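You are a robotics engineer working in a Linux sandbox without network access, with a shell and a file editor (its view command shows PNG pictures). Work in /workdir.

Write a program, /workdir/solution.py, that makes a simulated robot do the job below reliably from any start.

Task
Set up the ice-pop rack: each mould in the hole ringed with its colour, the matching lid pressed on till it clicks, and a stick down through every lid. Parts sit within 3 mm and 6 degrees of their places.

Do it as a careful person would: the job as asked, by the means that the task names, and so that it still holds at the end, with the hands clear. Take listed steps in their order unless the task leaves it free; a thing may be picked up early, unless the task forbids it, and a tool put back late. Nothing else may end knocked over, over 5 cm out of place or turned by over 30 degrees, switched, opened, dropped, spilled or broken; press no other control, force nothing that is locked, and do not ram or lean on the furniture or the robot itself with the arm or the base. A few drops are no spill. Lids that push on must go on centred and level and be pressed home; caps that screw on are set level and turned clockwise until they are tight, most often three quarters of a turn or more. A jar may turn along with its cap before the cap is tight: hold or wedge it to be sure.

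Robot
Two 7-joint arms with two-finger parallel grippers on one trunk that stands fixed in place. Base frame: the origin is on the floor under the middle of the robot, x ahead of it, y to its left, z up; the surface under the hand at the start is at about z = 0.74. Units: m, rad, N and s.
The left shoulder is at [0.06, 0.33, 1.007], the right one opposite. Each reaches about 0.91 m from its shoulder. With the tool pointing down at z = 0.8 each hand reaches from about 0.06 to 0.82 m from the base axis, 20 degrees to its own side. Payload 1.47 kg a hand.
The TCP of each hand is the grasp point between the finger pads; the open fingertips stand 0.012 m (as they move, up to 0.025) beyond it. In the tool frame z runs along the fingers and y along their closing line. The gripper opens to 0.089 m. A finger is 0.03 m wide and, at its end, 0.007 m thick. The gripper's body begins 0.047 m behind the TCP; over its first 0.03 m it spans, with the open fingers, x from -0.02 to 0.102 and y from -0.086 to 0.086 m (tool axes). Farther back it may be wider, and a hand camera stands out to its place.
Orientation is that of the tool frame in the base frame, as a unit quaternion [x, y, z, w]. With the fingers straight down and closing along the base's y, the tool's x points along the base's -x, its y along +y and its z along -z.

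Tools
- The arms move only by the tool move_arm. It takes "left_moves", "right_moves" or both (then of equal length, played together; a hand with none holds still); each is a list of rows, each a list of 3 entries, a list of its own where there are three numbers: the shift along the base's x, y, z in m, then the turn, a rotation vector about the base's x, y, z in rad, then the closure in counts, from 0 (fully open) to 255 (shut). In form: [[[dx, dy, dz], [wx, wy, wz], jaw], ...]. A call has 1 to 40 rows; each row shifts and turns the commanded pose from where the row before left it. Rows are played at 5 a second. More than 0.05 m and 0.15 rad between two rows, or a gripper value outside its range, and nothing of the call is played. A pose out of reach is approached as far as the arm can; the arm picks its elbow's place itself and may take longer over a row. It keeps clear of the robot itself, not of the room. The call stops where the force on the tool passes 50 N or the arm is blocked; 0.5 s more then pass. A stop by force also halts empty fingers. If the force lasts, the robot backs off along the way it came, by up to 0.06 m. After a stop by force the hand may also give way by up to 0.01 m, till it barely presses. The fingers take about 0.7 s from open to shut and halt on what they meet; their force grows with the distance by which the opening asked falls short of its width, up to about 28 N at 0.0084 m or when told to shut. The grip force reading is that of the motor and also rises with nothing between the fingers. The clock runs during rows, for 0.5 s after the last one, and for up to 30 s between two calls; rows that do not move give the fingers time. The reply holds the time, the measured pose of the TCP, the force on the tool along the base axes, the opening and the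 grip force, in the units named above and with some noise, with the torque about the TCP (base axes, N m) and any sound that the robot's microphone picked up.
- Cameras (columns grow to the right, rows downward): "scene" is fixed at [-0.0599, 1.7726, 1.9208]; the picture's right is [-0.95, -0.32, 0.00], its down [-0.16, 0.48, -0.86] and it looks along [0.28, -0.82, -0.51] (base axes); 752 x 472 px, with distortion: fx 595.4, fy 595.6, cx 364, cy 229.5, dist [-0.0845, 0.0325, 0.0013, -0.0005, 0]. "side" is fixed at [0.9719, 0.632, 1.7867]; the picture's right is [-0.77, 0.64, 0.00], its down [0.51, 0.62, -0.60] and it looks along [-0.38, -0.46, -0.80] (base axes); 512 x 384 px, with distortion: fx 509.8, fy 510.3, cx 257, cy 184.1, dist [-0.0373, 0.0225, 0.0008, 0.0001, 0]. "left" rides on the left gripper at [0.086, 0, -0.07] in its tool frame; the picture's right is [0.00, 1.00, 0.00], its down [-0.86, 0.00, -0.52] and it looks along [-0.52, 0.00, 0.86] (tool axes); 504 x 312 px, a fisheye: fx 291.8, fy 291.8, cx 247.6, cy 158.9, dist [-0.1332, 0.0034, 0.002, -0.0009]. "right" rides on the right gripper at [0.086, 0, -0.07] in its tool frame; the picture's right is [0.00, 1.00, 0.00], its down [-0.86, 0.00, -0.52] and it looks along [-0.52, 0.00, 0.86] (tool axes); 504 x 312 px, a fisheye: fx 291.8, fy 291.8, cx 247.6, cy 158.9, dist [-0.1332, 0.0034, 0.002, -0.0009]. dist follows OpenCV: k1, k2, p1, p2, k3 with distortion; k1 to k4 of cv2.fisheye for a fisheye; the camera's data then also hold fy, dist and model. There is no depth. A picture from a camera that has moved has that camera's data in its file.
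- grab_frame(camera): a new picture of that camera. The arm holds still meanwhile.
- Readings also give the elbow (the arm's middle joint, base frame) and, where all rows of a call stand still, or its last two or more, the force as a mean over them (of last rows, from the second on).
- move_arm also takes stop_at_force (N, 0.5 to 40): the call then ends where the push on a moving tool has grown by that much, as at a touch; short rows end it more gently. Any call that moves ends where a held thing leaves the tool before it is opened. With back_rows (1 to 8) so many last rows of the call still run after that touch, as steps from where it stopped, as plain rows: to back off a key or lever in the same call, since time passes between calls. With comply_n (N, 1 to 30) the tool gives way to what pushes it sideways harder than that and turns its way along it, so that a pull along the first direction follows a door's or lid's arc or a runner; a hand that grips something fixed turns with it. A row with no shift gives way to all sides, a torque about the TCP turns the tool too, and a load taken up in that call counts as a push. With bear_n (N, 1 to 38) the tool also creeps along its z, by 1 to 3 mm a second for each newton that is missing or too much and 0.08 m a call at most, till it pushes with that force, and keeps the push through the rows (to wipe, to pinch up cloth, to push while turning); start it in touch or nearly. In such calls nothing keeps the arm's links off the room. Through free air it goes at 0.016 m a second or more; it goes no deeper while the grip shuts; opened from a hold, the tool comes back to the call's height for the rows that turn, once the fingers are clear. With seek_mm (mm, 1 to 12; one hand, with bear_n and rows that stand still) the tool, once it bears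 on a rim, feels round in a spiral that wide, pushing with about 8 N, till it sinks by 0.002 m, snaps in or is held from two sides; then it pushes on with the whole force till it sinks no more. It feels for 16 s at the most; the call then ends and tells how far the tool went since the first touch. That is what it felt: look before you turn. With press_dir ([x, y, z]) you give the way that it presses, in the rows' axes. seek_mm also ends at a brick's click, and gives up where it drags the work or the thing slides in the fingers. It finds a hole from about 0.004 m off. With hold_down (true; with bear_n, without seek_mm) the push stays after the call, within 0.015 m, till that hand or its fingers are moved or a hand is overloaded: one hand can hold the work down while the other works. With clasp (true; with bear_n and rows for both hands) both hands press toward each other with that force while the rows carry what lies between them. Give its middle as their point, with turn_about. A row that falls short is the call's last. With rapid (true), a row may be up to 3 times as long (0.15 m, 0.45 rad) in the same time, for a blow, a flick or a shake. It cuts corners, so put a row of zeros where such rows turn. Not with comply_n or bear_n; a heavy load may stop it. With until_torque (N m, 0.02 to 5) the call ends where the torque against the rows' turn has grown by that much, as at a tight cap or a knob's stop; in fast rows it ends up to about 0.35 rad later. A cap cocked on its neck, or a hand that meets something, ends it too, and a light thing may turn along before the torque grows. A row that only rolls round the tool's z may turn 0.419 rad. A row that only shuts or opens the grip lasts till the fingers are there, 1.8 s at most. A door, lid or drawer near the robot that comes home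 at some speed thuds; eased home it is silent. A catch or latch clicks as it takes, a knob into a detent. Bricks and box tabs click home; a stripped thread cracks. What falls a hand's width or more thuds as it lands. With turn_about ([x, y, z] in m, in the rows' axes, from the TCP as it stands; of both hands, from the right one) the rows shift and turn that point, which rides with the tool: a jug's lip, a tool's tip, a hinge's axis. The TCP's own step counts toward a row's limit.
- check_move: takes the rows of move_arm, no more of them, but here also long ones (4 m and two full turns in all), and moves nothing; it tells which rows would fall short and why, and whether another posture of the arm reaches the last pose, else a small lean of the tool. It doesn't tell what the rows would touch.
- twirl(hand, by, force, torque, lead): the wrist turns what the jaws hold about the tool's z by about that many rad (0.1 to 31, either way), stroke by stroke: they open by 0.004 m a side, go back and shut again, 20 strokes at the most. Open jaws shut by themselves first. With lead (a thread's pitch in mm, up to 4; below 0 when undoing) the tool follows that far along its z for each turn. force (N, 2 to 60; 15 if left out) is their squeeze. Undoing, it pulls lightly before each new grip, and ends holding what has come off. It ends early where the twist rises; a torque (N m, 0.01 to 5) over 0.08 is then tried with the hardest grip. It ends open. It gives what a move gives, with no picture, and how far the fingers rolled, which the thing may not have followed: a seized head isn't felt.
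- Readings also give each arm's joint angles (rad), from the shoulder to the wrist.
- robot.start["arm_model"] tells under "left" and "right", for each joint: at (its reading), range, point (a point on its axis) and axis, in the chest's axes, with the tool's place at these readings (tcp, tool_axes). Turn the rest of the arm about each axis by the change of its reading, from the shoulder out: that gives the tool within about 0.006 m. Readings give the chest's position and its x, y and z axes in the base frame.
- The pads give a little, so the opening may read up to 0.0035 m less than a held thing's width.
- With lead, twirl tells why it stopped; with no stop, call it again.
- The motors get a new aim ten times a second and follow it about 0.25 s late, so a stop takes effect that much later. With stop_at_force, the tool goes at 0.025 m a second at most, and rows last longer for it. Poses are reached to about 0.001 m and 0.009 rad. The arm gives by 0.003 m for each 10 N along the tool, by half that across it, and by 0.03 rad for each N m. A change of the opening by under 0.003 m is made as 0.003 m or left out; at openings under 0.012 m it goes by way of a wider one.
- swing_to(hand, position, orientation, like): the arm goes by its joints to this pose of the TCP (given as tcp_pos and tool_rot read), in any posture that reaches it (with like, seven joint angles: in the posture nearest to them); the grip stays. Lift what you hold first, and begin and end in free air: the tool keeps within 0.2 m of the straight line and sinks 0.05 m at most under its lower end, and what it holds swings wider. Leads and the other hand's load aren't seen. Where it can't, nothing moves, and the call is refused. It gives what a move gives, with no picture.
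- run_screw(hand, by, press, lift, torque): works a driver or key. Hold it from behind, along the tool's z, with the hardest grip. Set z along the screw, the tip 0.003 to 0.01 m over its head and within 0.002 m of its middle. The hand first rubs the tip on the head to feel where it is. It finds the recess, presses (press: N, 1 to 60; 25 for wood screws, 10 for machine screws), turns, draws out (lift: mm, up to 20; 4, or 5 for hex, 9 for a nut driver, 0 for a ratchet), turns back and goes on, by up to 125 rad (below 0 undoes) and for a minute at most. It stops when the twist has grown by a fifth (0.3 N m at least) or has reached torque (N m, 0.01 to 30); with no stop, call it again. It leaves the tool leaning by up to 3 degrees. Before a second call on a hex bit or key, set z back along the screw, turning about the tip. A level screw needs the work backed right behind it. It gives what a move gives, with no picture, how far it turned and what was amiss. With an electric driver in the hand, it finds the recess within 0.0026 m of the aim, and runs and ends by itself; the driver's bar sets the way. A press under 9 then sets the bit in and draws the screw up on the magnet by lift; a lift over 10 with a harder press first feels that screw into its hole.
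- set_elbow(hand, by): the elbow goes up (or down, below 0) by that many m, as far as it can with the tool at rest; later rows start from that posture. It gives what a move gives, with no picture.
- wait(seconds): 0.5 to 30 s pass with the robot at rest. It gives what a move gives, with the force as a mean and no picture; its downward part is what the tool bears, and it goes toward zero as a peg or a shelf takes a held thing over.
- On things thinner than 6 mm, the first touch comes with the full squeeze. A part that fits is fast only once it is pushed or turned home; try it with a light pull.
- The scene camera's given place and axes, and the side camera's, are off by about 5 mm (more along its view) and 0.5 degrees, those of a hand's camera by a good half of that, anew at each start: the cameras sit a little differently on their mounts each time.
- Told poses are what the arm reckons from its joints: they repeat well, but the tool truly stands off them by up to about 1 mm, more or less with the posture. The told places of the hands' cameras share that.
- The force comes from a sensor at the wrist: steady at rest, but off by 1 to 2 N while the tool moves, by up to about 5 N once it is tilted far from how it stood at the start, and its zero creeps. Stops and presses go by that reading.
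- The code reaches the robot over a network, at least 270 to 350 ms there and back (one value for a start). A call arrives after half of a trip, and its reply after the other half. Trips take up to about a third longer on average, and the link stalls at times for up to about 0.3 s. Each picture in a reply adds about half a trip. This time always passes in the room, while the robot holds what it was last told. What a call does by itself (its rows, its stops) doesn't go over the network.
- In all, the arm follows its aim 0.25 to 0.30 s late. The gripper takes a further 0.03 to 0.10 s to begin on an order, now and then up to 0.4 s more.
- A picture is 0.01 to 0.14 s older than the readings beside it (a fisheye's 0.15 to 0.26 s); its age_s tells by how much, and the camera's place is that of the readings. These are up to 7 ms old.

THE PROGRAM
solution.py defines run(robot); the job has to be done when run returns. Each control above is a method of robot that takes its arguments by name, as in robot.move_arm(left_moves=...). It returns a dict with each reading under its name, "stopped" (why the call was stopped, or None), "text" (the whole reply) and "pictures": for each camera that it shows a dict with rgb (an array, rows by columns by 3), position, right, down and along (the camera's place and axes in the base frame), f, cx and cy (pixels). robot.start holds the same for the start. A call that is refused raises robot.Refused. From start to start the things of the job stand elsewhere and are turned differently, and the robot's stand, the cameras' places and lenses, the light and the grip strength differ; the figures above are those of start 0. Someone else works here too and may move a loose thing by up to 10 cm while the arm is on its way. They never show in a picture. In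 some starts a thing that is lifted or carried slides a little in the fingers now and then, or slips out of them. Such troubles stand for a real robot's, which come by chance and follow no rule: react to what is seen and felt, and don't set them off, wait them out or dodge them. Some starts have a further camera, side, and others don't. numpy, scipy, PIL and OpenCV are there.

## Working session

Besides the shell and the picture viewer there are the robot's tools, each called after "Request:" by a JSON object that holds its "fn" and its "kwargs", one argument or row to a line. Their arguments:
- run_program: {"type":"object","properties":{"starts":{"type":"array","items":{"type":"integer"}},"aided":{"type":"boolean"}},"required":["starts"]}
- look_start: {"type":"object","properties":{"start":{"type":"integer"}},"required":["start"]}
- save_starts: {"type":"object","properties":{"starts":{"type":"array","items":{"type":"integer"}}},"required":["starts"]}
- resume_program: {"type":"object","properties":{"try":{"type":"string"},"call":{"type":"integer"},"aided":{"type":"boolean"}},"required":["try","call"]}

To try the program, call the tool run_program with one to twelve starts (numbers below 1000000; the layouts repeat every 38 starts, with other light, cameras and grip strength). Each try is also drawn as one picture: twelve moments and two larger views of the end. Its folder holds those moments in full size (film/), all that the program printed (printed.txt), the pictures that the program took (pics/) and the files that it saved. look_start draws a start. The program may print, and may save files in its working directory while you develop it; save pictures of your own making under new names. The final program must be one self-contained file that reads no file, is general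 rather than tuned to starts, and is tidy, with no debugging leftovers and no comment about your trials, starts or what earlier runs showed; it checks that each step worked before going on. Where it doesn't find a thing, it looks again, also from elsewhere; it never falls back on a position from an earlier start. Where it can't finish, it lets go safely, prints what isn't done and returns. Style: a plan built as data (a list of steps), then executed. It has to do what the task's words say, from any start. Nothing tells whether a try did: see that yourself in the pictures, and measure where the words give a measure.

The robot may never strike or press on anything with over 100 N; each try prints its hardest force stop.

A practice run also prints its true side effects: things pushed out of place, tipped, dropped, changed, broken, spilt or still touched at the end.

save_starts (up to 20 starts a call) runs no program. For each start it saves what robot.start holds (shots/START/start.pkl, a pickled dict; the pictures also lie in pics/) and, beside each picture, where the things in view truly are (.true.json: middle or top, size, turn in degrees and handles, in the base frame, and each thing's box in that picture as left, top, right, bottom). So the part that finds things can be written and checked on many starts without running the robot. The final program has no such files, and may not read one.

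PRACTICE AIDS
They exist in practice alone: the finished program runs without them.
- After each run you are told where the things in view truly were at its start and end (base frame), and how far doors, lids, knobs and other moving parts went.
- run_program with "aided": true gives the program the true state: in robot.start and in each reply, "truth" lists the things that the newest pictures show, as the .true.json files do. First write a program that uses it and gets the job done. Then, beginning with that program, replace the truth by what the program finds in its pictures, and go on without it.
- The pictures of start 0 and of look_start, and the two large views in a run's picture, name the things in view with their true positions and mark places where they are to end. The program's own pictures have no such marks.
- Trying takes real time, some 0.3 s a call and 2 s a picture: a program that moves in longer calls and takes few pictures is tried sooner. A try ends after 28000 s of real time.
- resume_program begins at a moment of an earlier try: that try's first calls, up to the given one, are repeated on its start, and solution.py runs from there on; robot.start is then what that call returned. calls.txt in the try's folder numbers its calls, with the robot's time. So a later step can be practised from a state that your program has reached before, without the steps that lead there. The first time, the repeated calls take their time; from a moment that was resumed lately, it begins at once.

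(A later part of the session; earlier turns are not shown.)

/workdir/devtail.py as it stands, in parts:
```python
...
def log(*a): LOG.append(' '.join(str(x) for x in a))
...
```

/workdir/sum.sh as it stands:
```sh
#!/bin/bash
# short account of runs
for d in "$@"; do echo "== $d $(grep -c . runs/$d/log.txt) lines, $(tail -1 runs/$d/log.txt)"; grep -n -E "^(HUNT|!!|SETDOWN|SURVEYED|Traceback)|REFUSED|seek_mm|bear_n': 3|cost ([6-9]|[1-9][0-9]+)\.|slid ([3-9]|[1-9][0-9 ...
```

Request:
{"fn": "run_program", "kwargs": {
  "starts": [104,106,107,109,112,114]
}}

```text
start 104: the program ran to its end; ended at 1143 s after 461 calls; force stops 0; side effects: none; picture: runs/030_start104/film.png
truly, at the start (base frame, m): ice-pop rack middle [0.671, 0.035, 0.77], turned -118.0 degrees; red ice-pop mould middle [0.594, -0.244, 0.777], turned -120.0 degrees; lolly stick middle [0.722, 0.373, 0.807], turned -90.0 degrees; yellow ice-pop mould middle [0.725, 0.545, 0.777], turned 15.0 degrees; lolly stick middle [0.722, 0.339, 0.807], turned -90.0 degrees; green ice-pop mould middle [0.782, -0.253, 0.777], turned -55.0 degrees; lolly stick middle [0.722, 0.305, 0.807], turned -90.0 degrees; purple ice-pop mould middle [0.622, 0.376, 0.777], turned -108.0 degrees; lolly stick middle [0.722, -0.163, 0.807], turned -90.0 degrees; white ice-pop mould middle [0.735, -0.396, 0.777], turned 61.0 degrees; lolly stick middle [0.722, -0.197, 0.807], turned -90.0 degrees; orange ice-pop mould middle [0.493, 0.361, 0.777], turned -18.0 degrees; lolly stick middle [0.722, -0.231, 0.807], turned -90.0 degrees; red slotted lid middle [0.412, 0.073, 0.749], turned 18.0 degrees; yellow slotted lid middle [0.637, -0.385, 0.749], turned 131.0 degrees; green slotted lid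 middle [0.388, -0.052, 0.749], turned -140.0 degrees
truly, at the end (base frame, m): ice-pop rack middle [0.671, 0.035, 0.77], turned -118.0 degrees; red ice-pop mould middle [0.749, 0.085, 0.787], turned -153.0 degrees; yellow ice-pop mould middle [0.712, 0.014, 0.787], turned 153.0 degrees; lolly stick middle [0.678, 0.123, 0.81], turned -119.0 degrees; green ice-pop mould middle [0.674, -0.057, 0.787], turned -27.0 degrees; lolly stick middle [0.64, 0.052, 0.81], turned 62.0 degrees; purple ice-pop mould middle [0.678, 0.122, 0.787], turned -118.0 degrees; lolly stick middle [0.674, -0.057, 0.81], turned -120.0 degrees; white ice-pop mould middle [0.64, 0.052, 0.787], turned 84.0 degrees; lolly stick middle [0.712, 0.013, 0.81], turned -117.0 degrees; orange ice-pop mould middle [0.603, -0.018, 0.787], turned -52.0 degrees; lolly stick middle [0.749, 0.085, 0.81], turned -118.0 degrees; red slotted lid middle [0.749, 0.085, 0.825], turned 62.0 degrees; yellow slotted lid middle [0.712, 0.014, 0.825], turned 63.0 degrees; green slotted lid middle [0.674, -0.057, 0.825], turned -119.0 degrees; purple slotted lid middle [0.678, 0.122, 0.825], turned 61.0 degrees
yellow mould: the left arm does not get there; looking again

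start 106: the program ran to its end; ended at 973 s after 418 calls; force stops 0; side effects: none; picture: runs/030_start106/film.png
truly, at the start (base frame, m): ice-pop rack middle [0.659, -0.152, 0.77], turned -79.0 degrees; red ice-pop mould middle [0.717, -0.515, 0.777], turned -119.0 degrees; lolly stick middle [0.722, 0.173, 0.807], turned -90.0 degrees; yellow ice-pop mould middle [0.801, 0.104, 0.777], turned 145.0 degrees; lolly stick middle [0.722, 0.139, 0.807], turned -90.0 degrees; green ice-pop mould middle [0.371, -0.16, 0.777], turned 154.0 degrees; lolly stick middle [0.722, 0.105, 0.807], turned -90.0 degrees; purple ice-pop mould middle [0.39, 0.137, 0.777], turned -144.0 degrees; lolly stick middle [0.722, -0.363, 0.807], turned -90.0 degrees; white ice-pop mould middle [0.436, -0.366, 0.777], turned 87.0 degrees; lolly stick middle [0.722, -0.397, 0.807], turned -90.0 degrees; orange ice-pop mould middle [0.627, 0.06, 0.777], turned -111.0 degrees; lolly stick middle [0.722, -0.431, 0.807], turned -90.0 degrees; red slotted lid middle [0.465, -0.033, 0.749], turned -100.0 degrees; yellow slotted lid middle [0.548, -0.459, 0.749], turned 0.0 degrees; green slotted lid middle [0.524, -0.373, 0.749], turned 150.0 degrees
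truly, at the end (base frame, m): ice-pop rack middle [0.659, -0.152, 0.77], turned -79.0 degrees; red ice-pop mould middle [0.689, -0.065, 0.787], turned -34.0 degrees; lolly stick middle [0.611, -0.08, 0.81], turned -78.0 degrees; yellow ice-pop mould middle [0.703, -0.144, 0.787], turned 131.0 degrees; lolly stick middle [0.626, -0.158, 0.81], turned -79.0 degrees; green ice-pop mould middle [0.718, -0.222, 0.787], turned 139.0 degrees; lolly stick middle [0.642, -0.237, 0.81], turned -78.0 degrees; purple ice-pop mould middle [0.611, -0.08, 0.787], turned -150.0 degrees; lolly stick middle [0.69, -0.065, 0.81], turned 100.0 degrees; white ice-pop mould middle [0.625, -0.158, 0.787], turned 146.0 degrees; lolly stick middle [0.703, -0.144, 0.81], turned 102.0 degrees; orange ice-pop mould middle [0.641, -0.236, 0.787], turned -141.0 degrees; lolly stick middle [0.718, -0.222, 0.81], turned -79.0 degrees; red slotted lid middle [0.689, -0.065, 0.825], turned -80.0 degrees; yellow slotted lid middle [0.703, -0.144, 0.825], turned 102.0 degrees; green slotted lid middle [0.718, -0.222, 0.825], turned 101.0 degrees

start 107: the program ran to its end; ended at 1010 s after 443 calls; force stops 0; side effects: none; picture: runs/030_start107/film.png
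truly, at the start (base frame, m): ice-pop rack middle [0.477, -0.169, 0.77], turned -7.0 degrees; red ice-pop mould middle [0.818, -0.452, 0.777], turned 29.0 degrees; lolly stick middle [0.672, 0.173, 0.807], turned -90.0 degrees; yellow ice-pop mould middle [0.741, 0.184, 0.777], turned 45.0 degrees; lolly stick middle [0.672, 0.139, 0.807], turned -90.0 degrees; green ice-pop mould middle [0.496, -0.451, 0.777], turned 20.0 degrees; lolly stick middle [0.672, 0.105, 0.807], turned -90.0 degrees; purple ice-pop mould middle [0.346, -0.008, 0.777], turned 22.0 degrees; lolly stick middle [0.672, -0.363, 0.807], turned -90.0 degrees; white ice-pop mould middle [0.674, -0.243, 0.777], turned -146.0 degrees; lolly stick middle [0.672, -0.397, 0.807], turned -90.0 degrees; orange ice-pop mould middle [0.64, 0.0, 0.777], turned -95.0 degrees; lolly stick middle [0.672, -0.431, 0.807], turned -90.0 degrees; red slotted lid middle [0.386, 0.112, 0.749], turned 176.0 degrees; yellow slotted lid middle [0.313, -0.419, 0.749], turned -52.0 degrees; green slotted lid middle [0.523, -0.326, 0.749], turned -46.0 degrees
truly, at the end (base frame, m): ice-pop rack middle [0.477, -0.169, 0.77], turned -7.0 degrees; red ice-pop mould middle [0.403, -0.114, 0.787], turned 27.0 degrees; lolly stick middle [0.403, -0.114, 0.81], turned -8.0 degrees; yellow ice-pop mould middle [0.482, -0.124, 0.787], turned 7.0 degrees; lolly stick middle [0.482, -0.124, 0.81], turned -7.0 degrees; green ice-pop mould middle [0.562, -0.134, 0.787], turned 66.0 degrees; lolly stick middle [0.562, -0.133, 0.81], turned -6.0 degrees; purple ice-pop mould middle [0.394, -0.193, 0.787], turned 17.0 degrees; lolly stick middle [0.394, -0.194, 0.81], turned 173.0 degrees; white ice-pop mould middle [0.473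, -0.203, 0.787], turned -101.0 degrees; lolly stick middle [0.473, -0.203, 0.81], turned -6.0 degrees; orange ice-pop mould middle [0.552, -0.212, 0.787], turned -86.0 degrees; lolly stick middle [0.552, -0.212, 0.81], turned -7.0 degrees; red slotted lid middle [0.403, -0.114, 0.825], turned 173.0 degrees; yellow slotted lid middle [0.482, -0.124, 0.825], turned -7.0 degrees; green slotted lid middle [0.562, -0.134, 0.825], turned -6.0 degrees
purple stick: the wood stick slipped out of the fingers; looking again

start 109: the program ran to its end; ended at 1048 s after 444 calls; force stops 0; side effects: none; picture: runs/030_start109/film.png
truly, at the start (base frame, m): ice-pop rack middle [0.49, -0.119, 0.77], turned -178.0 degrees; red ice-pop mould middle [0.808, -0.214, 0.777], turned -161.0 degrees; lolly stick middle [0.722, 0.223, 0.807], turned -90.0 degrees; yellow ice-pop mould middle [0.427, 0.254, 0.777], turned 62.0 degrees; lolly stick middle [0.722, 0.189, 0.807], turned -90.0 degrees; green ice-pop mould middle [0.668, -0.501, 0.777], turned -45.0 degrees; lolly stick middle [0.722, 0.155, 0.807], turned -90.0 degrees; purple ice-pop mould middle [0.8, 0.022, 0.777], turned -79.0 degrees; lolly stick middle [0.722, -0.313, 0.807], turned -90.0 degrees; white ice-pop mould middle [0.625, -0.344, 0.777], turned 41.0 degrees; lolly stick middle [0.722, -0.347, 0.807], turned -90.0 degrees; orange ice-pop mould middle [0.758, -0.094, 0.777], turned 55.0 degrees; lolly stick middle [0.722, -0.381, 0.807], turned -90.0 degrees; red slotted lid middle [0.459, 0.029, 0.749], turned -5.0 degrees; yellow slotted lid middle [0.483, -0.468, 0.749], turned 89.0 degrees; green slotted lid middle [0.561, 0.054, 0.749], turned 132.0 degrees
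truly, at the end (base frame, m): ice-pop rack middle [0.49, -0.119, 0.77], turned -178.0 degrees; red ice-pop mould middle [0.571, -0.163, 0.787], turned -155.0 degrees; lolly stick middle [0.569, -0.083, 0.81], turned 3.0 degrees; yellow ice-pop mould middle [0.491, -0.165, 0.787], turned 41.0 degrees; lolly stick middle [0.488, -0.086, 0.81], turned 2.0 degrees; green ice-pop mould middle [0.411, -0.168, 0.787], turned 8.0 degrees; lolly stick middle [0.408, -0.088, 0.81], turned 0.0 degrees; purple ice-pop mould middle [0.569, -0.083, 0.787], turned -13.0 degrees; lolly stick middle [0.572, -0.162, 0.81], turned -176.0 degrees; white ice-pop mould middle [0.489, -0.085, 0.787], turned 38.0 degrees; lolly stick middle [0.491, -0.165, 0.81], turned 4.0 degrees; orange ice-pop mould middle [0.408, -0.088, 0.787], turned 83.0 degrees; lolly stick middle [0.411, -0.168, 0.81], turned 2.0 degrees; red slotted lid middle [0.571, -0.163, 0.825], turned -176.0 degrees; yellow slotted lid middle [0.491, -0.165, 0.825], turned -176.0 degrees; green slotted lid middle [0.411, -0.168, 0.825], turned 2.0 degrees
red mould: the red mould is not where it was; looking again

start 112: the program ran to its end; ended at 905 s after 238 calls; force stops 0; side effects: none; picture: runs/030_start112/film.png
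truly, at the start (base frame, m): ice-pop rack middle [0.616, 0.07, 0.77], turned -90.0 degrees; red ice-pop mould middle [0.551, -0.203, 0.777], turned 53.0 degrees; lolly stick middle [0.722, 0.373, 0.807], turned -90.0 degrees; yellow ice-pop mould middle [0.615, 0.281, 0.777], turned 37.0 degrees; lolly stick middle [0.722, 0.339, 0.807], turned -90.0 degrees; green ice-pop mould middle [0.395, -0.192, 0.777], turned -118.0 degrees; lolly stick middle [0.722, 0.305, 0.807], turned -90.0 degrees; purple ice-pop mould middle [0.719, 0.478, 0.777], turned 108.0 degrees; lolly stick middle [0.722, -0.163, 0.807], turned -90.0 degrees; white ice-pop mould middle [0.769, -0.211, 0.777], turned 176.0 degrees; lolly stick middle [0.722, -0.197, 0.807], turned -90.0 degrees; orange ice-pop mould middle [0.419, 0.093, 0.777], turned -62.0 degrees; lolly stick middle [0.722, -0.231, 0.807], turned -90.0 degrees; red slotted lid middle [0.916, 0.279, 0.749], turned -157.0 degrees; yellow slotted lid middle [0.619, -0.344, 0.749], turned 108.0 degrees; green slotted lid middle [0.747, 0.096, 0.749], turned -171.0 degrees
truly, at the end (base frame, m): ice-pop rack middle [0.616, 0.07, 0.77], turned -90.0 degrees; red ice-pop mould middle [0.551, -0.203, 0.777], turned 53.0 degrees; lolly stick middle [0.722, 0.373, 0.807], turned -90.0 degrees; yellow ice-pop mould middle [0.662, 0.069, 0.787], turned 9.0 degrees; lolly stick middle [0.722, 0.339, 0.807], turned -90.0 degrees; green ice-pop mould middle [0.663, -0.01, 0.787], turned -108.0 degrees; lolly stick middle [0.722, 0.305, 0.807], turned -90.0 degrees; purple ice-pop mould middle [0.719, 0.478, 0.777], turned 108.0 degrees; lolly stick middle [0.722, -0.163, 0.807], turned -90.0 degrees; white ice-pop mould middle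 [0.769, -0.211, 0.777], turned 176.0 degrees; lolly stick middle [0.722, -0.197, 0.807], turned -90.0 degrees; orange ice-pop mould middle [0.419, 0.093, 0.777], turned -62.0 degrees; lolly stick middle [0.722, -0.231, 0.807], turned -90.0 degrees; red slotted lid middle [0.916, 0.279, 0.749], turned -157.0 degrees; yellow slotted lid middle [0.619, -0.344, 0.749], turned 108.0 degrees; green slotted lid middle [0.747, 0.096, 0.749], turned -171.0 degrees
green mould: the left arm does not get there; looking again
red mould: the left arm does not get there; looking again
interrupted: the left arm does not get there
interrupted: the left arm does not get there
interrupted: the left arm does not get there
not done: the mould for the red hole is not in place
not done: the mould for the orange hole is not in place
not done: the mould for the white hole is not in place
not done: the mould for the purple hole is not in place
not done: the lid for the green hole is not in place
not done: the lid for the yellow hole is not in place
not done: the lid for the red hole is not in place
not done: the lid for the orange hole is not in place
not done: the lid for the white hole is not in place
not done: the lid for the purple hole is not in place
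not done: the stick for the green hole is not in place
not done: the stick for the yellow hole is not in place
not done: the stick for the red hole is not in place
not done: the stick for the orange hole is not in place
not done: the stick for the white hole is not in place
not done: the stick for the purple hole is not in place

start 114: the program ran to its end; ended at 1283 s after 519 calls; force stops 0; side effects: none; picture: runs/030_start114/film.png
truly, at the start (base frame, m): ice-pop rack middle [0.482, 0.042, 0.77], turned 160.0 degrees; red ice-pop mould middle [0.596, -0.336, 0.777], turned 46.0 degrees; lolly stick middle [0.672, 0.323, 0.807], turned -90.0 degrees; yellow ice-pop mould middle [0.519, 0.291, 0.777], turned -105.0 degrees; lolly stick middle [0.672, 0.289, 0.807], turned -90.0 degrees; green ice-pop mould middle [0.519, -0.452, 0.777], turned 150.0 degrees; lolly stick middle [0.672, 0.255, 0.807], turned -90.0 degrees; purple ice-pop mould middle [0.323, 0.357, 0.777], turned -95.0 degrees; lolly stick middle [0.672, -0.213, 0.807], turned -90.0 degrees; white ice-pop mould middle [0.487, -0.338, 0.777], turned -109.0 degrees; lolly stick middle [0.672, -0.247, 0.807], turned -90.0 degrees; orange ice-pop mould middle [0.624, 0.308, 0.777], turned 175.0 degrees; lolly stick middle [0.672, -0.281, 0.807], turned -90.0 degrees; red slotted lid middle [0.394, 0.262, 0.749], turned -50.0 degrees; yellow slotted lid middle [0.73, -0.161, 0.749], turned 167.0 degrees; green slotted lid middle [0.543, -0.247, 0.749], turned 139.0 degrees
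truly, at the end (base frame, m): ice-pop rack middle [0.482, 0.042, 0.77], turned 160.0 degrees; red ice-pop mould middle [0.543, -0.029, 0.787], turned 73.0 degrees; lolly stick middle [0.543, -0.029, 0.81], turned -18.0 degrees; yellow ice-pop mould middle [0.466, -0.002, 0.787], turned -141.0 degrees; lolly stick middle [0.466, -0.002, 0.81], turned -18.0 degrees; green ice-pop mould middle [0.391, 0.026, 0.787], turned -152.0 degrees; lolly stick middle [0.391, 0.026, 0.81], turned -21.0 degrees; purple ice-pop mould middle [0.57, 0.046, 0.787], turned -129.0 degrees; lolly stick middle [0.419, 0.101, 0.81], turned 160.0 degrees; white ice-pop mould middle [0.495, 0.074, 0.787], turned -61.0 degrees; lolly stick middle [0.495, 0.074, 0.81], turned 165.0 degrees; orange ice-pop mould middle [0.419, 0.101, 0.787], turned 135.0 degrees; lolly stick middle [0.57, 0.047, 0.81], turned 161.0 degrees; red slotted lid middle [0.543, -0.029, 0.825], turned -19.0 degrees; yellow slotted lid middle [0.466, -0.002, 0.825], turned 162.0 degrees; green slotted lid middle [0.391, 0.026, 0.825], turned 160.0 degrees
yellow lid: the fingers met something on their way to the yellow lid; looking again
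yellow lid: the fingers met something on their way to the yellow lid; looking again
orange lid: the orange lid did not click; looking again
```

```bash
cd /workdir; N=14 ./sum.sh $(cd runs; ls -d 030_*)
```

```text
== 030_start104 689 lines, cpu 156.912014888
49:SURVEYED missing [] seated 0 cpu 91
91:!! SETBACK the left arm does not get there
93:SETDOWN yellow mould
97:!! SETBACK the left arm does not get there
133:HUNT yellow mould
144:HUNT orange mould
156:SURVEYED missing [] seated 1 cpu 134
202:    load red mould slid 3.5 [749.6  82.8 846.5] yaw -118.4 lean 1.7 
345:  #218 t578.3 move r n8 {'bear_n': 10, 'seek_mm': 4} p[705.5  10.8 841.1] F[4.9, 2.7, 8.5] w53.6 q7 15 el1.14   ['the right tool went since the fi
528:    load wood stick slid 3.4 [711.4  14.1 906. ] yaw 62.8 lean 2.5 
== 030_start106 615 lines, cpu 114.318496013
52:SURVEYED missing [] seated 0 cpu 89
316:  #207 t475.7 move r n8 {'bear_n': 10, 'seek_mm': 4} p[ 638.4 -235.8  839.6] F[0.6, 0.5, 9.1] w53.6 q7 -38 el1.23   ['the right tool went since th
501:    load wood stick slid 3.3 [ 637.4 -235.7  906.1] yaw 101.8 lean 1.9 
== 030_start107 650 lines, cpu 118.208806881
50:SURVEYED missing [] seated 0 cpu 91
319:  #210 t460.6 move r n8 {'bear_n': 10, 'seek_mm': 4} p[ 553.3 -212.   841.2] F[-0.4, -0.5, 0.7] w53.7 q7 73 el1.27 STOP stopped in row 8 (right ha
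349:  #232 t523.9 move r n8 {'bear_n': 10, 'seek_mm': 4} p[ 469.4 -203.2  844.1] F[6.9, -5.4, 8.6] w54.1 q7 -30 el1.30   ['the right tool went since t
480:    load wood stick slid 3.4 [ 402.  -114.6  902.5] yaw -7.2 lean 1.9 
566:!! SETBACK the wood stick slipped out of the fingers
593:SURVEYED missing [] seated 17 cpu 117
== 030_start109 662 lines, cpu 125.30212934500001
51:SURVEYED missing [] seated 0 cpu 87
110:!! SETBACK the red mould is not where it was
144:HUNT red mould
156:SURVEYED missing [] seated 2 cpu 103
312:  #195 t483.7 move r n8 {'bear_n': 10, 'seek_mm': 4} p[ 492.6 -163.1  840.2] F[-4.8, -6.1, 10.3] w53.6 q7 -33 el1.29   ['the right tool went since
344:  #219 t539.9 move r n8 {'bear_n': 10, 'seek_mm': 4} p[ 570.2 -166.4  843.3] F[1.0, 0.6, 0.3] w54.0 q7 40 el1.25 STOP stopped in row 8 (right hand
== 030_start112 407 lines, cpu 424.158889531
48:HUNT white mould
95:SURVEYED missing [] seated 0 cpu 216
100:!! SETBACK the left arm does not get there
139:HUNT white mould
178:SURVEYED missing [] seated 0 cpu 326
238:!! SETBACK the left arm does not get there
277:HUNT white mould
309:!! SETBACK the left arm does not get there
345:HUNT white mould
350:!! SETBACK the left arm does not get there
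383:HUNT white mould
388:!! SETBACK the left arm does not get there
== 030_start114 776 lines, cpu 130.82216124200002
53:SURVEYED missing [] seated 0 cpu 89
256:!! SETBACK the fingers met something on their way to the yellow lid
293:SURVEYED missing [] seated 7 cpu 102
307:!! SETBACK the fingers met something on their way to the yellow lid
343:SURVEYED missing [] seated 7 cpu 106
366:  #231 t553.0 move r n8 {'bear_n': 10, 'seek_mm': 4} p[460.4  -3.7 846.6] F[0.2, 0.5, 0.2] w53.9 q7 60 el1.28 STOP stopped in row 8 (right hand): 
424:  #273 t657.8 move r n8 {'bear_n': 10, 'seek_mm': 4} p[421.  105.9 845.7] F[2.4, -4.9, 8.5] w53.2 q7 4 el1.20   ['the right tool went since the fi
435:!! SETBACK the orange lid did not click
467:SURVEYED missing [] seated 9 cpu 113
498:PICK white lid [736.6 124.1 749.9] yaw 21.1 lean 0.4 by left lean +0>-0 w 0.0535 cost 246.8 to white
519:  #339 t842.9 move l n8 {'bear_n': 10, 'seek_mm': 4} p[495.2  73.4 839.9] F[3.6, 1.0, 7.3] w53.2 q7 39 el1.27   ['the left tool went since the fir
552:  #364 t907.9 move l n8 {'bear_n': 10, 'seek_mm': 4} p[571.   46.  840.8] F[-0.7, -0.2, 1.1] w53.6 q7 -34 el1.24 STOP stopped in row 8 (left hand)
640:    load wood stick slid 4.0 [539.4 -28.7 903.4] yaw 159.4 lean 1.8 
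671:    load wood stick slid 3.4 [420.8  99.9 903.6] yaw -19.9 lean 1.3 
```

```bash
cd /workdir; cat > L.sh <<'EOF'
#!/bin/bash
sed -n "$2" runs/$1/log.txt | sed "s/ *\['head pan[^]]*\]'\]//; s/, 'head pan[^]]*\]'//; s/stopped in row/row/; s/the force on the tool changed.*/TOUCH/" | cut -c1-${W:-170}
EOF
chmod +x L.sh; ./L.sh 030_start112 '48,100p' | grep -v "look " ; echo; ./L.sh 030_start112 '228,238p;303,309p;346,350p'; echo; ./L.sh 030_start104 '78,98p'
```

```text
HUNT white mould
    search white mould 0.52 [903.  689.7 839.1] yaw -118.7 lean 179.4 
  #19 t80.9 move r n18  p[ 379.9 -519.4 1049.4] F[-0.1, 0.1, 0.0] w88.7 q7 -89 el1.30   
  #20 t84.6 move l n14  p[686.9 628.6 925.6] F[-0.1, 0.0, 0.1] w88.7 q7 115 el1.13   
  #22 t90.2 move l n21  p[698.4 603.3 926. ] F[-0.3, 0.0, 0.0] w88.7 q7 12 el1.12   
  #24 t96.0 move l n22  p[709.3 575.6 924.1] F[-0.3, -0.2, 0.0] w88.7 q7 -94 el1.11   
  #25 t97.7 set_ l n0 {'by': 0.03220199904018583} p[709.8 573.8 922.8] F[-0.3, -0.8, -0.6] w88.7 q7 -102 el1.13   
  #26 t99.2 move l n3  p[709.4 577.9 926. ] F[-0.2, -0.2, 0.0] w88.7 q7 -102 el1.13   
  #27 t100.8 move l n3  p[709.6 575.3 925.1] F[-0.3, -0.1, -0.2] w88.7 q7 -101 el1.13   
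    search white mould 0.28 [939.3 609.3 839.2] yaw -46.7 lean 119.8 
    polish white mould 0.31 [937.3 613.8 844.4] yaw -73.4 lean 136.4 
    search white mould 0.42 [266.3 766.3 763.1] yaw 104.0 lean 79.9 
  #29 t134.3 move l n17  p[294.4 737.  925.6] F[-0.2, -0.3, -0.1] w88.7 q7 -104 el1.30   
  #31 t139.9 move l n21  p[283.  803.2 925.8] F[-0.4, -0.5, 0.1] w88.7 q7 6 el1.28   
  #33 t145.7 move l n22  p[226.8 769.1 925. ] F[-0.3, -0.3, 0.3] w88.7 q7 107 el1.30   
    search white mould 0.12 [179.9 733.7 835. ] yaw 178.1 lean 179.4 
    polish white mould 0.15 [154.7 746.5 847.6] yaw -1.8 lean 38.0 
    search white mould 0.35 [ 717.8 -778.3  824.8] yaw -157.7 lean 79.9 
  #35 t179.8 move l n13  p[ 379.6  520.1 1050.3] F[-0.5, -0.1, -0.1] w88.7 q7 74 el1.29   
  #36 t183.3 move r n13  p[ 590.8 -656.7  925.4] F[0.0, -0.3, -0.2] w88.7 q7 -109 el1.23   
  #38 t189.0 move r n21  p[ 620.  -711.3  925.4] F[0.2, -0.2, 0.3] w88.7 q7 -6 el1.16   
  #40 t194.8 move r n22  p[ 589.8 -729.9  925.7] F[-0.2, 0.1, 0.0] w88.7 q7 95 el1.17   
    search white mould 0.23 [ 840.4 -765.5  762.3] yaw 122.3 lean 80.2 
    polish white mould 0.22 [ 834.1 -747.6  762.6] yaw -138.7 lean 89.8 
    search white mould 0.28 [884.  564.  904.2] yaw 13.2 lean 141.1 
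  #42 t229.1 move r n14  p[ 379.9 -520.  1049.3] F[-0.1, -0.2, 0.3] w88.7 q7 103 el1.29   
  #43 t233.0 move l n15  p[718.9 549.  924.3] F[-0.5, -0.1, -0.2] w88.7 q7 119 el1.12   
  #45 t238.8 move l n22  p[727.1 520.3 925.6] F[-0.2, -0.2, -0.3] w88.7 q7 13 el1.11   
  #46 t240.3 set_ l n0 {'by': 0.030240392249724073} p[727.1 520.9 925.9] F[-0.5, -0.2, -0.4] w88.7 q7 7 el1.13   
  #48 t246.0 move l n21  p[735.  489.7 923.6] F[-0.5, -0.3, -0.1] w88.7 q7 -94 el1.12   
  #49 t247.7 set_ l n0 {'by': 0.030739552575506084} p[734.9 495.2 931.4] F[-0.3, 1.4, 1.7] w88.7 q7 -105 el1.14   
  #50 t249.2 move l n3  p[736.4 483.8 917.7] F[-0.4, 0.1, 0.2] w88.7 q7 -104 el1.12   
  #51 t250.7 move l n3  p[735.6 490.5 925.5] F[-0.7, -0.3, 0.0] w88.7 q7 -104 el1.14   
    search white mould 0.19 [966.2 538.2 839.7] yaw -72.6 lean 0.3 
    polish white mould 0.27 [956.9 532.3 845. ] yaw 75.6 lean 143.2 
SURVEYED missing [] seated 0 cpu 216
PICK green mould [ 395.7 -193.   777.1] yaw -160.4 lean 0.1 by left lean +0>-0 w 0.0466 cost 0.5 to green
  #53 t266.2 move l n25  p[ 437.8 -109.7  924.8] F[-0.4, 0.0, -0.3] w62.7 q7 24 el1.14   
  #54 t267.3 move l n5  p[ 437.5 -109.8  926. ] F[-0.2, -0.4, -0.3] w62.7 q7 24 el1.14   
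  #55 t268.4 move l n5  p[ 437.9 -110.6  925.7] F[-0.4, -0.1, -0.3] w62.7 q7 24 el1.14   
!! SETBACK the left arm does not get there

  #139 t564.8 move l n3  p[662.7  70.  828.9] F[0.0, -0.3, -0.4] w62.7 q7 1 el1.13   
  #140 t566.7 move l n5  p[662.2  70.1 905. ] F[-0.1, -0.1, -0.8] w62.7 q7 -1 el1.15   
  #141 look left pic48
    track grey rack True e 0.90 moved [ 0.2 -0.2  0.3] 
    refine yellow mould 0.63 (e 0.70) [662.2  69.  784.7] yaw 90.0 lean 2.5 moved [ 0.7 -0.8 -2.5] 
PICK red mould [ 551.6 -203.9  777.4] yaw -88.7 lean 0.1 by left lean -9>-9 w 0.0466 cost 1.0 to red
  #142 t569.0 move l n3  p[662.3  70.  924.2] F[-0.1, -0.3, -0.4] w62.7 q7 -2 el1.16   
  #143 t571.3 move l n13  p[618.3 -33.8 924.6] F[0.0, -0.3, -0.5] w62.7 q7 15 el1.10   
  #144 t572.4 move l n7  p[617.3 -36.  925.3] F[-0.1, -0.3, -0.6] w62.7 q7 16 el1.10   
  #145 t573.5 move l n7  p[616.6 -38.1 925.2] F[0.0, -0.1, -0.4] w62.7 q7 16 el1.10   
!! SETBACK the left arm does not get there
  #188 look left pic65
    search white mould 0.00 nowhere 
    search white mould 0.22 [141.6 244.4 780.6] yaw 14.4 lean 179.6 
  #189 t777.7 move l n26  p[217.4 372.3 924.6] F[0.4, -0.3, -0.3] w88.7 q7 66 el1.11   
  #190 t778.8 move l n9  p[217.5 372.4 925.1] F[0.3, -0.2, -0.2] w88.7 q7 66 el1.11   
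  #191 t779.9 move l n9  p[217.4 372.4 925.1] F[0.4, -0.2, -0.3] w88.7 q7 66 el1.11   
!! SETBACK the left arm does not get there
  #212 t837.5 move r n15  p[ 380.3 -520.4 1050. ] F[-0.5, -0.3, 0.1] w88.4 q7 92 el1.30   
  #213 t840.6 move l n24  p[215.  345.8 973.8] F[0.4, -0.4, -0.2] w88.7 q7 -115 el1.12   
  #214 t841.8 move l n13  p[215.4 346.  974.2] F[0.3, -0.6, -0.3] w88.7 q7 -115 el1.12   
  #215 t842.9 move l n13  p[215.4 346.  974.2] F[0.3, -0.4, -0.3] w88.7 q7 -115 el1.12   
!! SETBACK the left arm does not get there

  #38 t126.4 move l n4  p[724.1 548.4 894.8] F[0.9, -0.2, 0.1] w62.9 q7 10 el1.17   
  #39 look left pic13
    refine yellow mould 0.74 (e 0.83) [724.2 544.7 775.4] yaw 89.8 lean 0.3 moved [-3.8 -4.7  0.3] 
  #40 t128.7 move l n4  p[721.4 543.4 849.7] F[0.9, 0.0, 0.2] w62.9 q7 12 el1.16   
  #41 look left pic14
    refine yellow mould 0.73 (e 0.81) [724.3 544.2 775.9] yaw 89.8 lean 0.1 moved [ 0.1 -0.4  0.5] 
  #42 t131.7 move l n6 {'stop_at_force': 4.0} p[720.7 543.5 820.2] F[1.0, 0.0, 0.2] w62.9 q7 13 el1.15   
  #43 t133.8 move l n3  p[720.7 543.4 820.2] F[1.1, -0.1, 0.2] w46.0 q7 13 el1.15   
  #44 t135.6 move l n4  p[720.3 543.  852.1] F[0.9, 0.0, -0.1] w46.0 q7 12 el1.16   
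PUT yellow mould
  #45 t140.2 move l n21  p[708.1  66.2 966.1] F[1.1, -0.5, -0.4] w46.0 q7 61 el1.11   
  #46 t141.3 move l n4  p[708.   65.2 966.3] F[1.0, 0.1, -0.2] w46.0 q7 61 el1.11   
  #47 t142.4 move l n4  p[707.3  62.7 966.2] F[1.1, 0.1, -0.2] w46.0 q7 62 el1.11   
!! SETBACK the left arm does not get there
PRINT yellow mould: the left arm does not get there; looking again
SETDOWN yellow mould
  #48 t149.3 move l n17  p[ 361.1 -158.5  966.3] F[0.7, 0.0, -0.1] w46.0 q7 34 el1.20   
  #49 t151.2 move l n3  p[ 358.4 -160.3  967.4] F[0.6, 0.0, -0.3] w46.0 q7 35 el1.19   
  #50 t152.4 move l n3  p[ 358.5 -160.3  967.5] F[0.8, -0.1, -0.1] w46.0 q7 35 el1.19   
!! SETBACK the left arm does not get there
  #51 t154.1 move l n3  p[ 358.5 -160.3  967.4] F[0.8, -0.2, -0.1] w62.4 q7 35 el1.19  HEARD thud 
```

```bash
cd /workdir && ls && wc -l src/* && cat build.sh ev.sh L.sh sum.sh
```

```text
L.sh
__pycache__
build.sh
cam.py
dev.py
devtail.py
e.py
ed.py
ev.sh
final.py
lib.py
mk.sh
o1.txt
o2.txt
old
pics
runs
shots
solution.py
src
start0
sum.sh
surv.py
t1.py
t10.py
t11.py
t12.py
t13.py
t14.py
t15.py
t16.py
t17.py
t18.py
t18b.py
t19.py
t2.py
t20.py
t21.py
t22.py
t23.py
t24.py
t24b.py
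t25.py
t26.py
t27.py
t28.py
t29.py
t3.py
t4.py
t5.py
t6.py
t7.py
t8.py
t9.py
truth.py
up.py
v
x.py
x_close.py
x_collect.py
x_recover.py
x_skim.py
xlib.py
   21 src/00_head.py
  191 src/10_geom.py
  202 src/15_arm.py
  137 src/20_models.py
  121 src/30_view.py
  154 src/35_fit.py
  214 src/38_search.py
  185 src/50_scene.py
  246 src/60_plan.py
  435 src/70_job.py
 1906 total
#!/bin/bash
cd /workdir; cat src/[0-8]*.py > final.py
if [ "$1" = final ]; then cp final.py solution.py; else cat final.py devtail.py $1 > solution.py; fi
python -m pyflakes final.py 2>/dev/null; python -m py_compile solution.py; wc -l final.py
#!/bin/bash
grep -n -E "^(HUNT|!!|SETDOWN|SURVEY|Traceback|PICK|DRAG|cpu)|polish|REFUSED|STOP.*(limit|blocked|left the)" runs/$1/log.txt | cut -c1-${W:-160} | head -${N:-70}
#!/bin/bash
sed -n "$2" runs/$1/log.txt | sed "s/ *\['head pan[^]]*\]'\]//; s/, 'head pan[^]]*\]'//; s/stopped in row/row/; s/the force on the tool changed.*/TOUCH/" | cut -c1-${W:-170}
#!/bin/bash
# short account of runs
for d in "$@"; do echo "== $d $(grep -c . runs/$d/log.txt) lines, $(tail -1 runs/$d/log.txt)"; grep -n -E "^(HUNT|!!|SETDOWN|SURVEYED|Traceback)|REFUSED|seek_mm|bear_n': 3|cost ([6-9]|[1-9][0-9]+)\.|slid ([3-9]|[1-9][0-9])\." runs/$d/log.txt | cut -c1-${W:-150} | head -${N:-25}; done
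```

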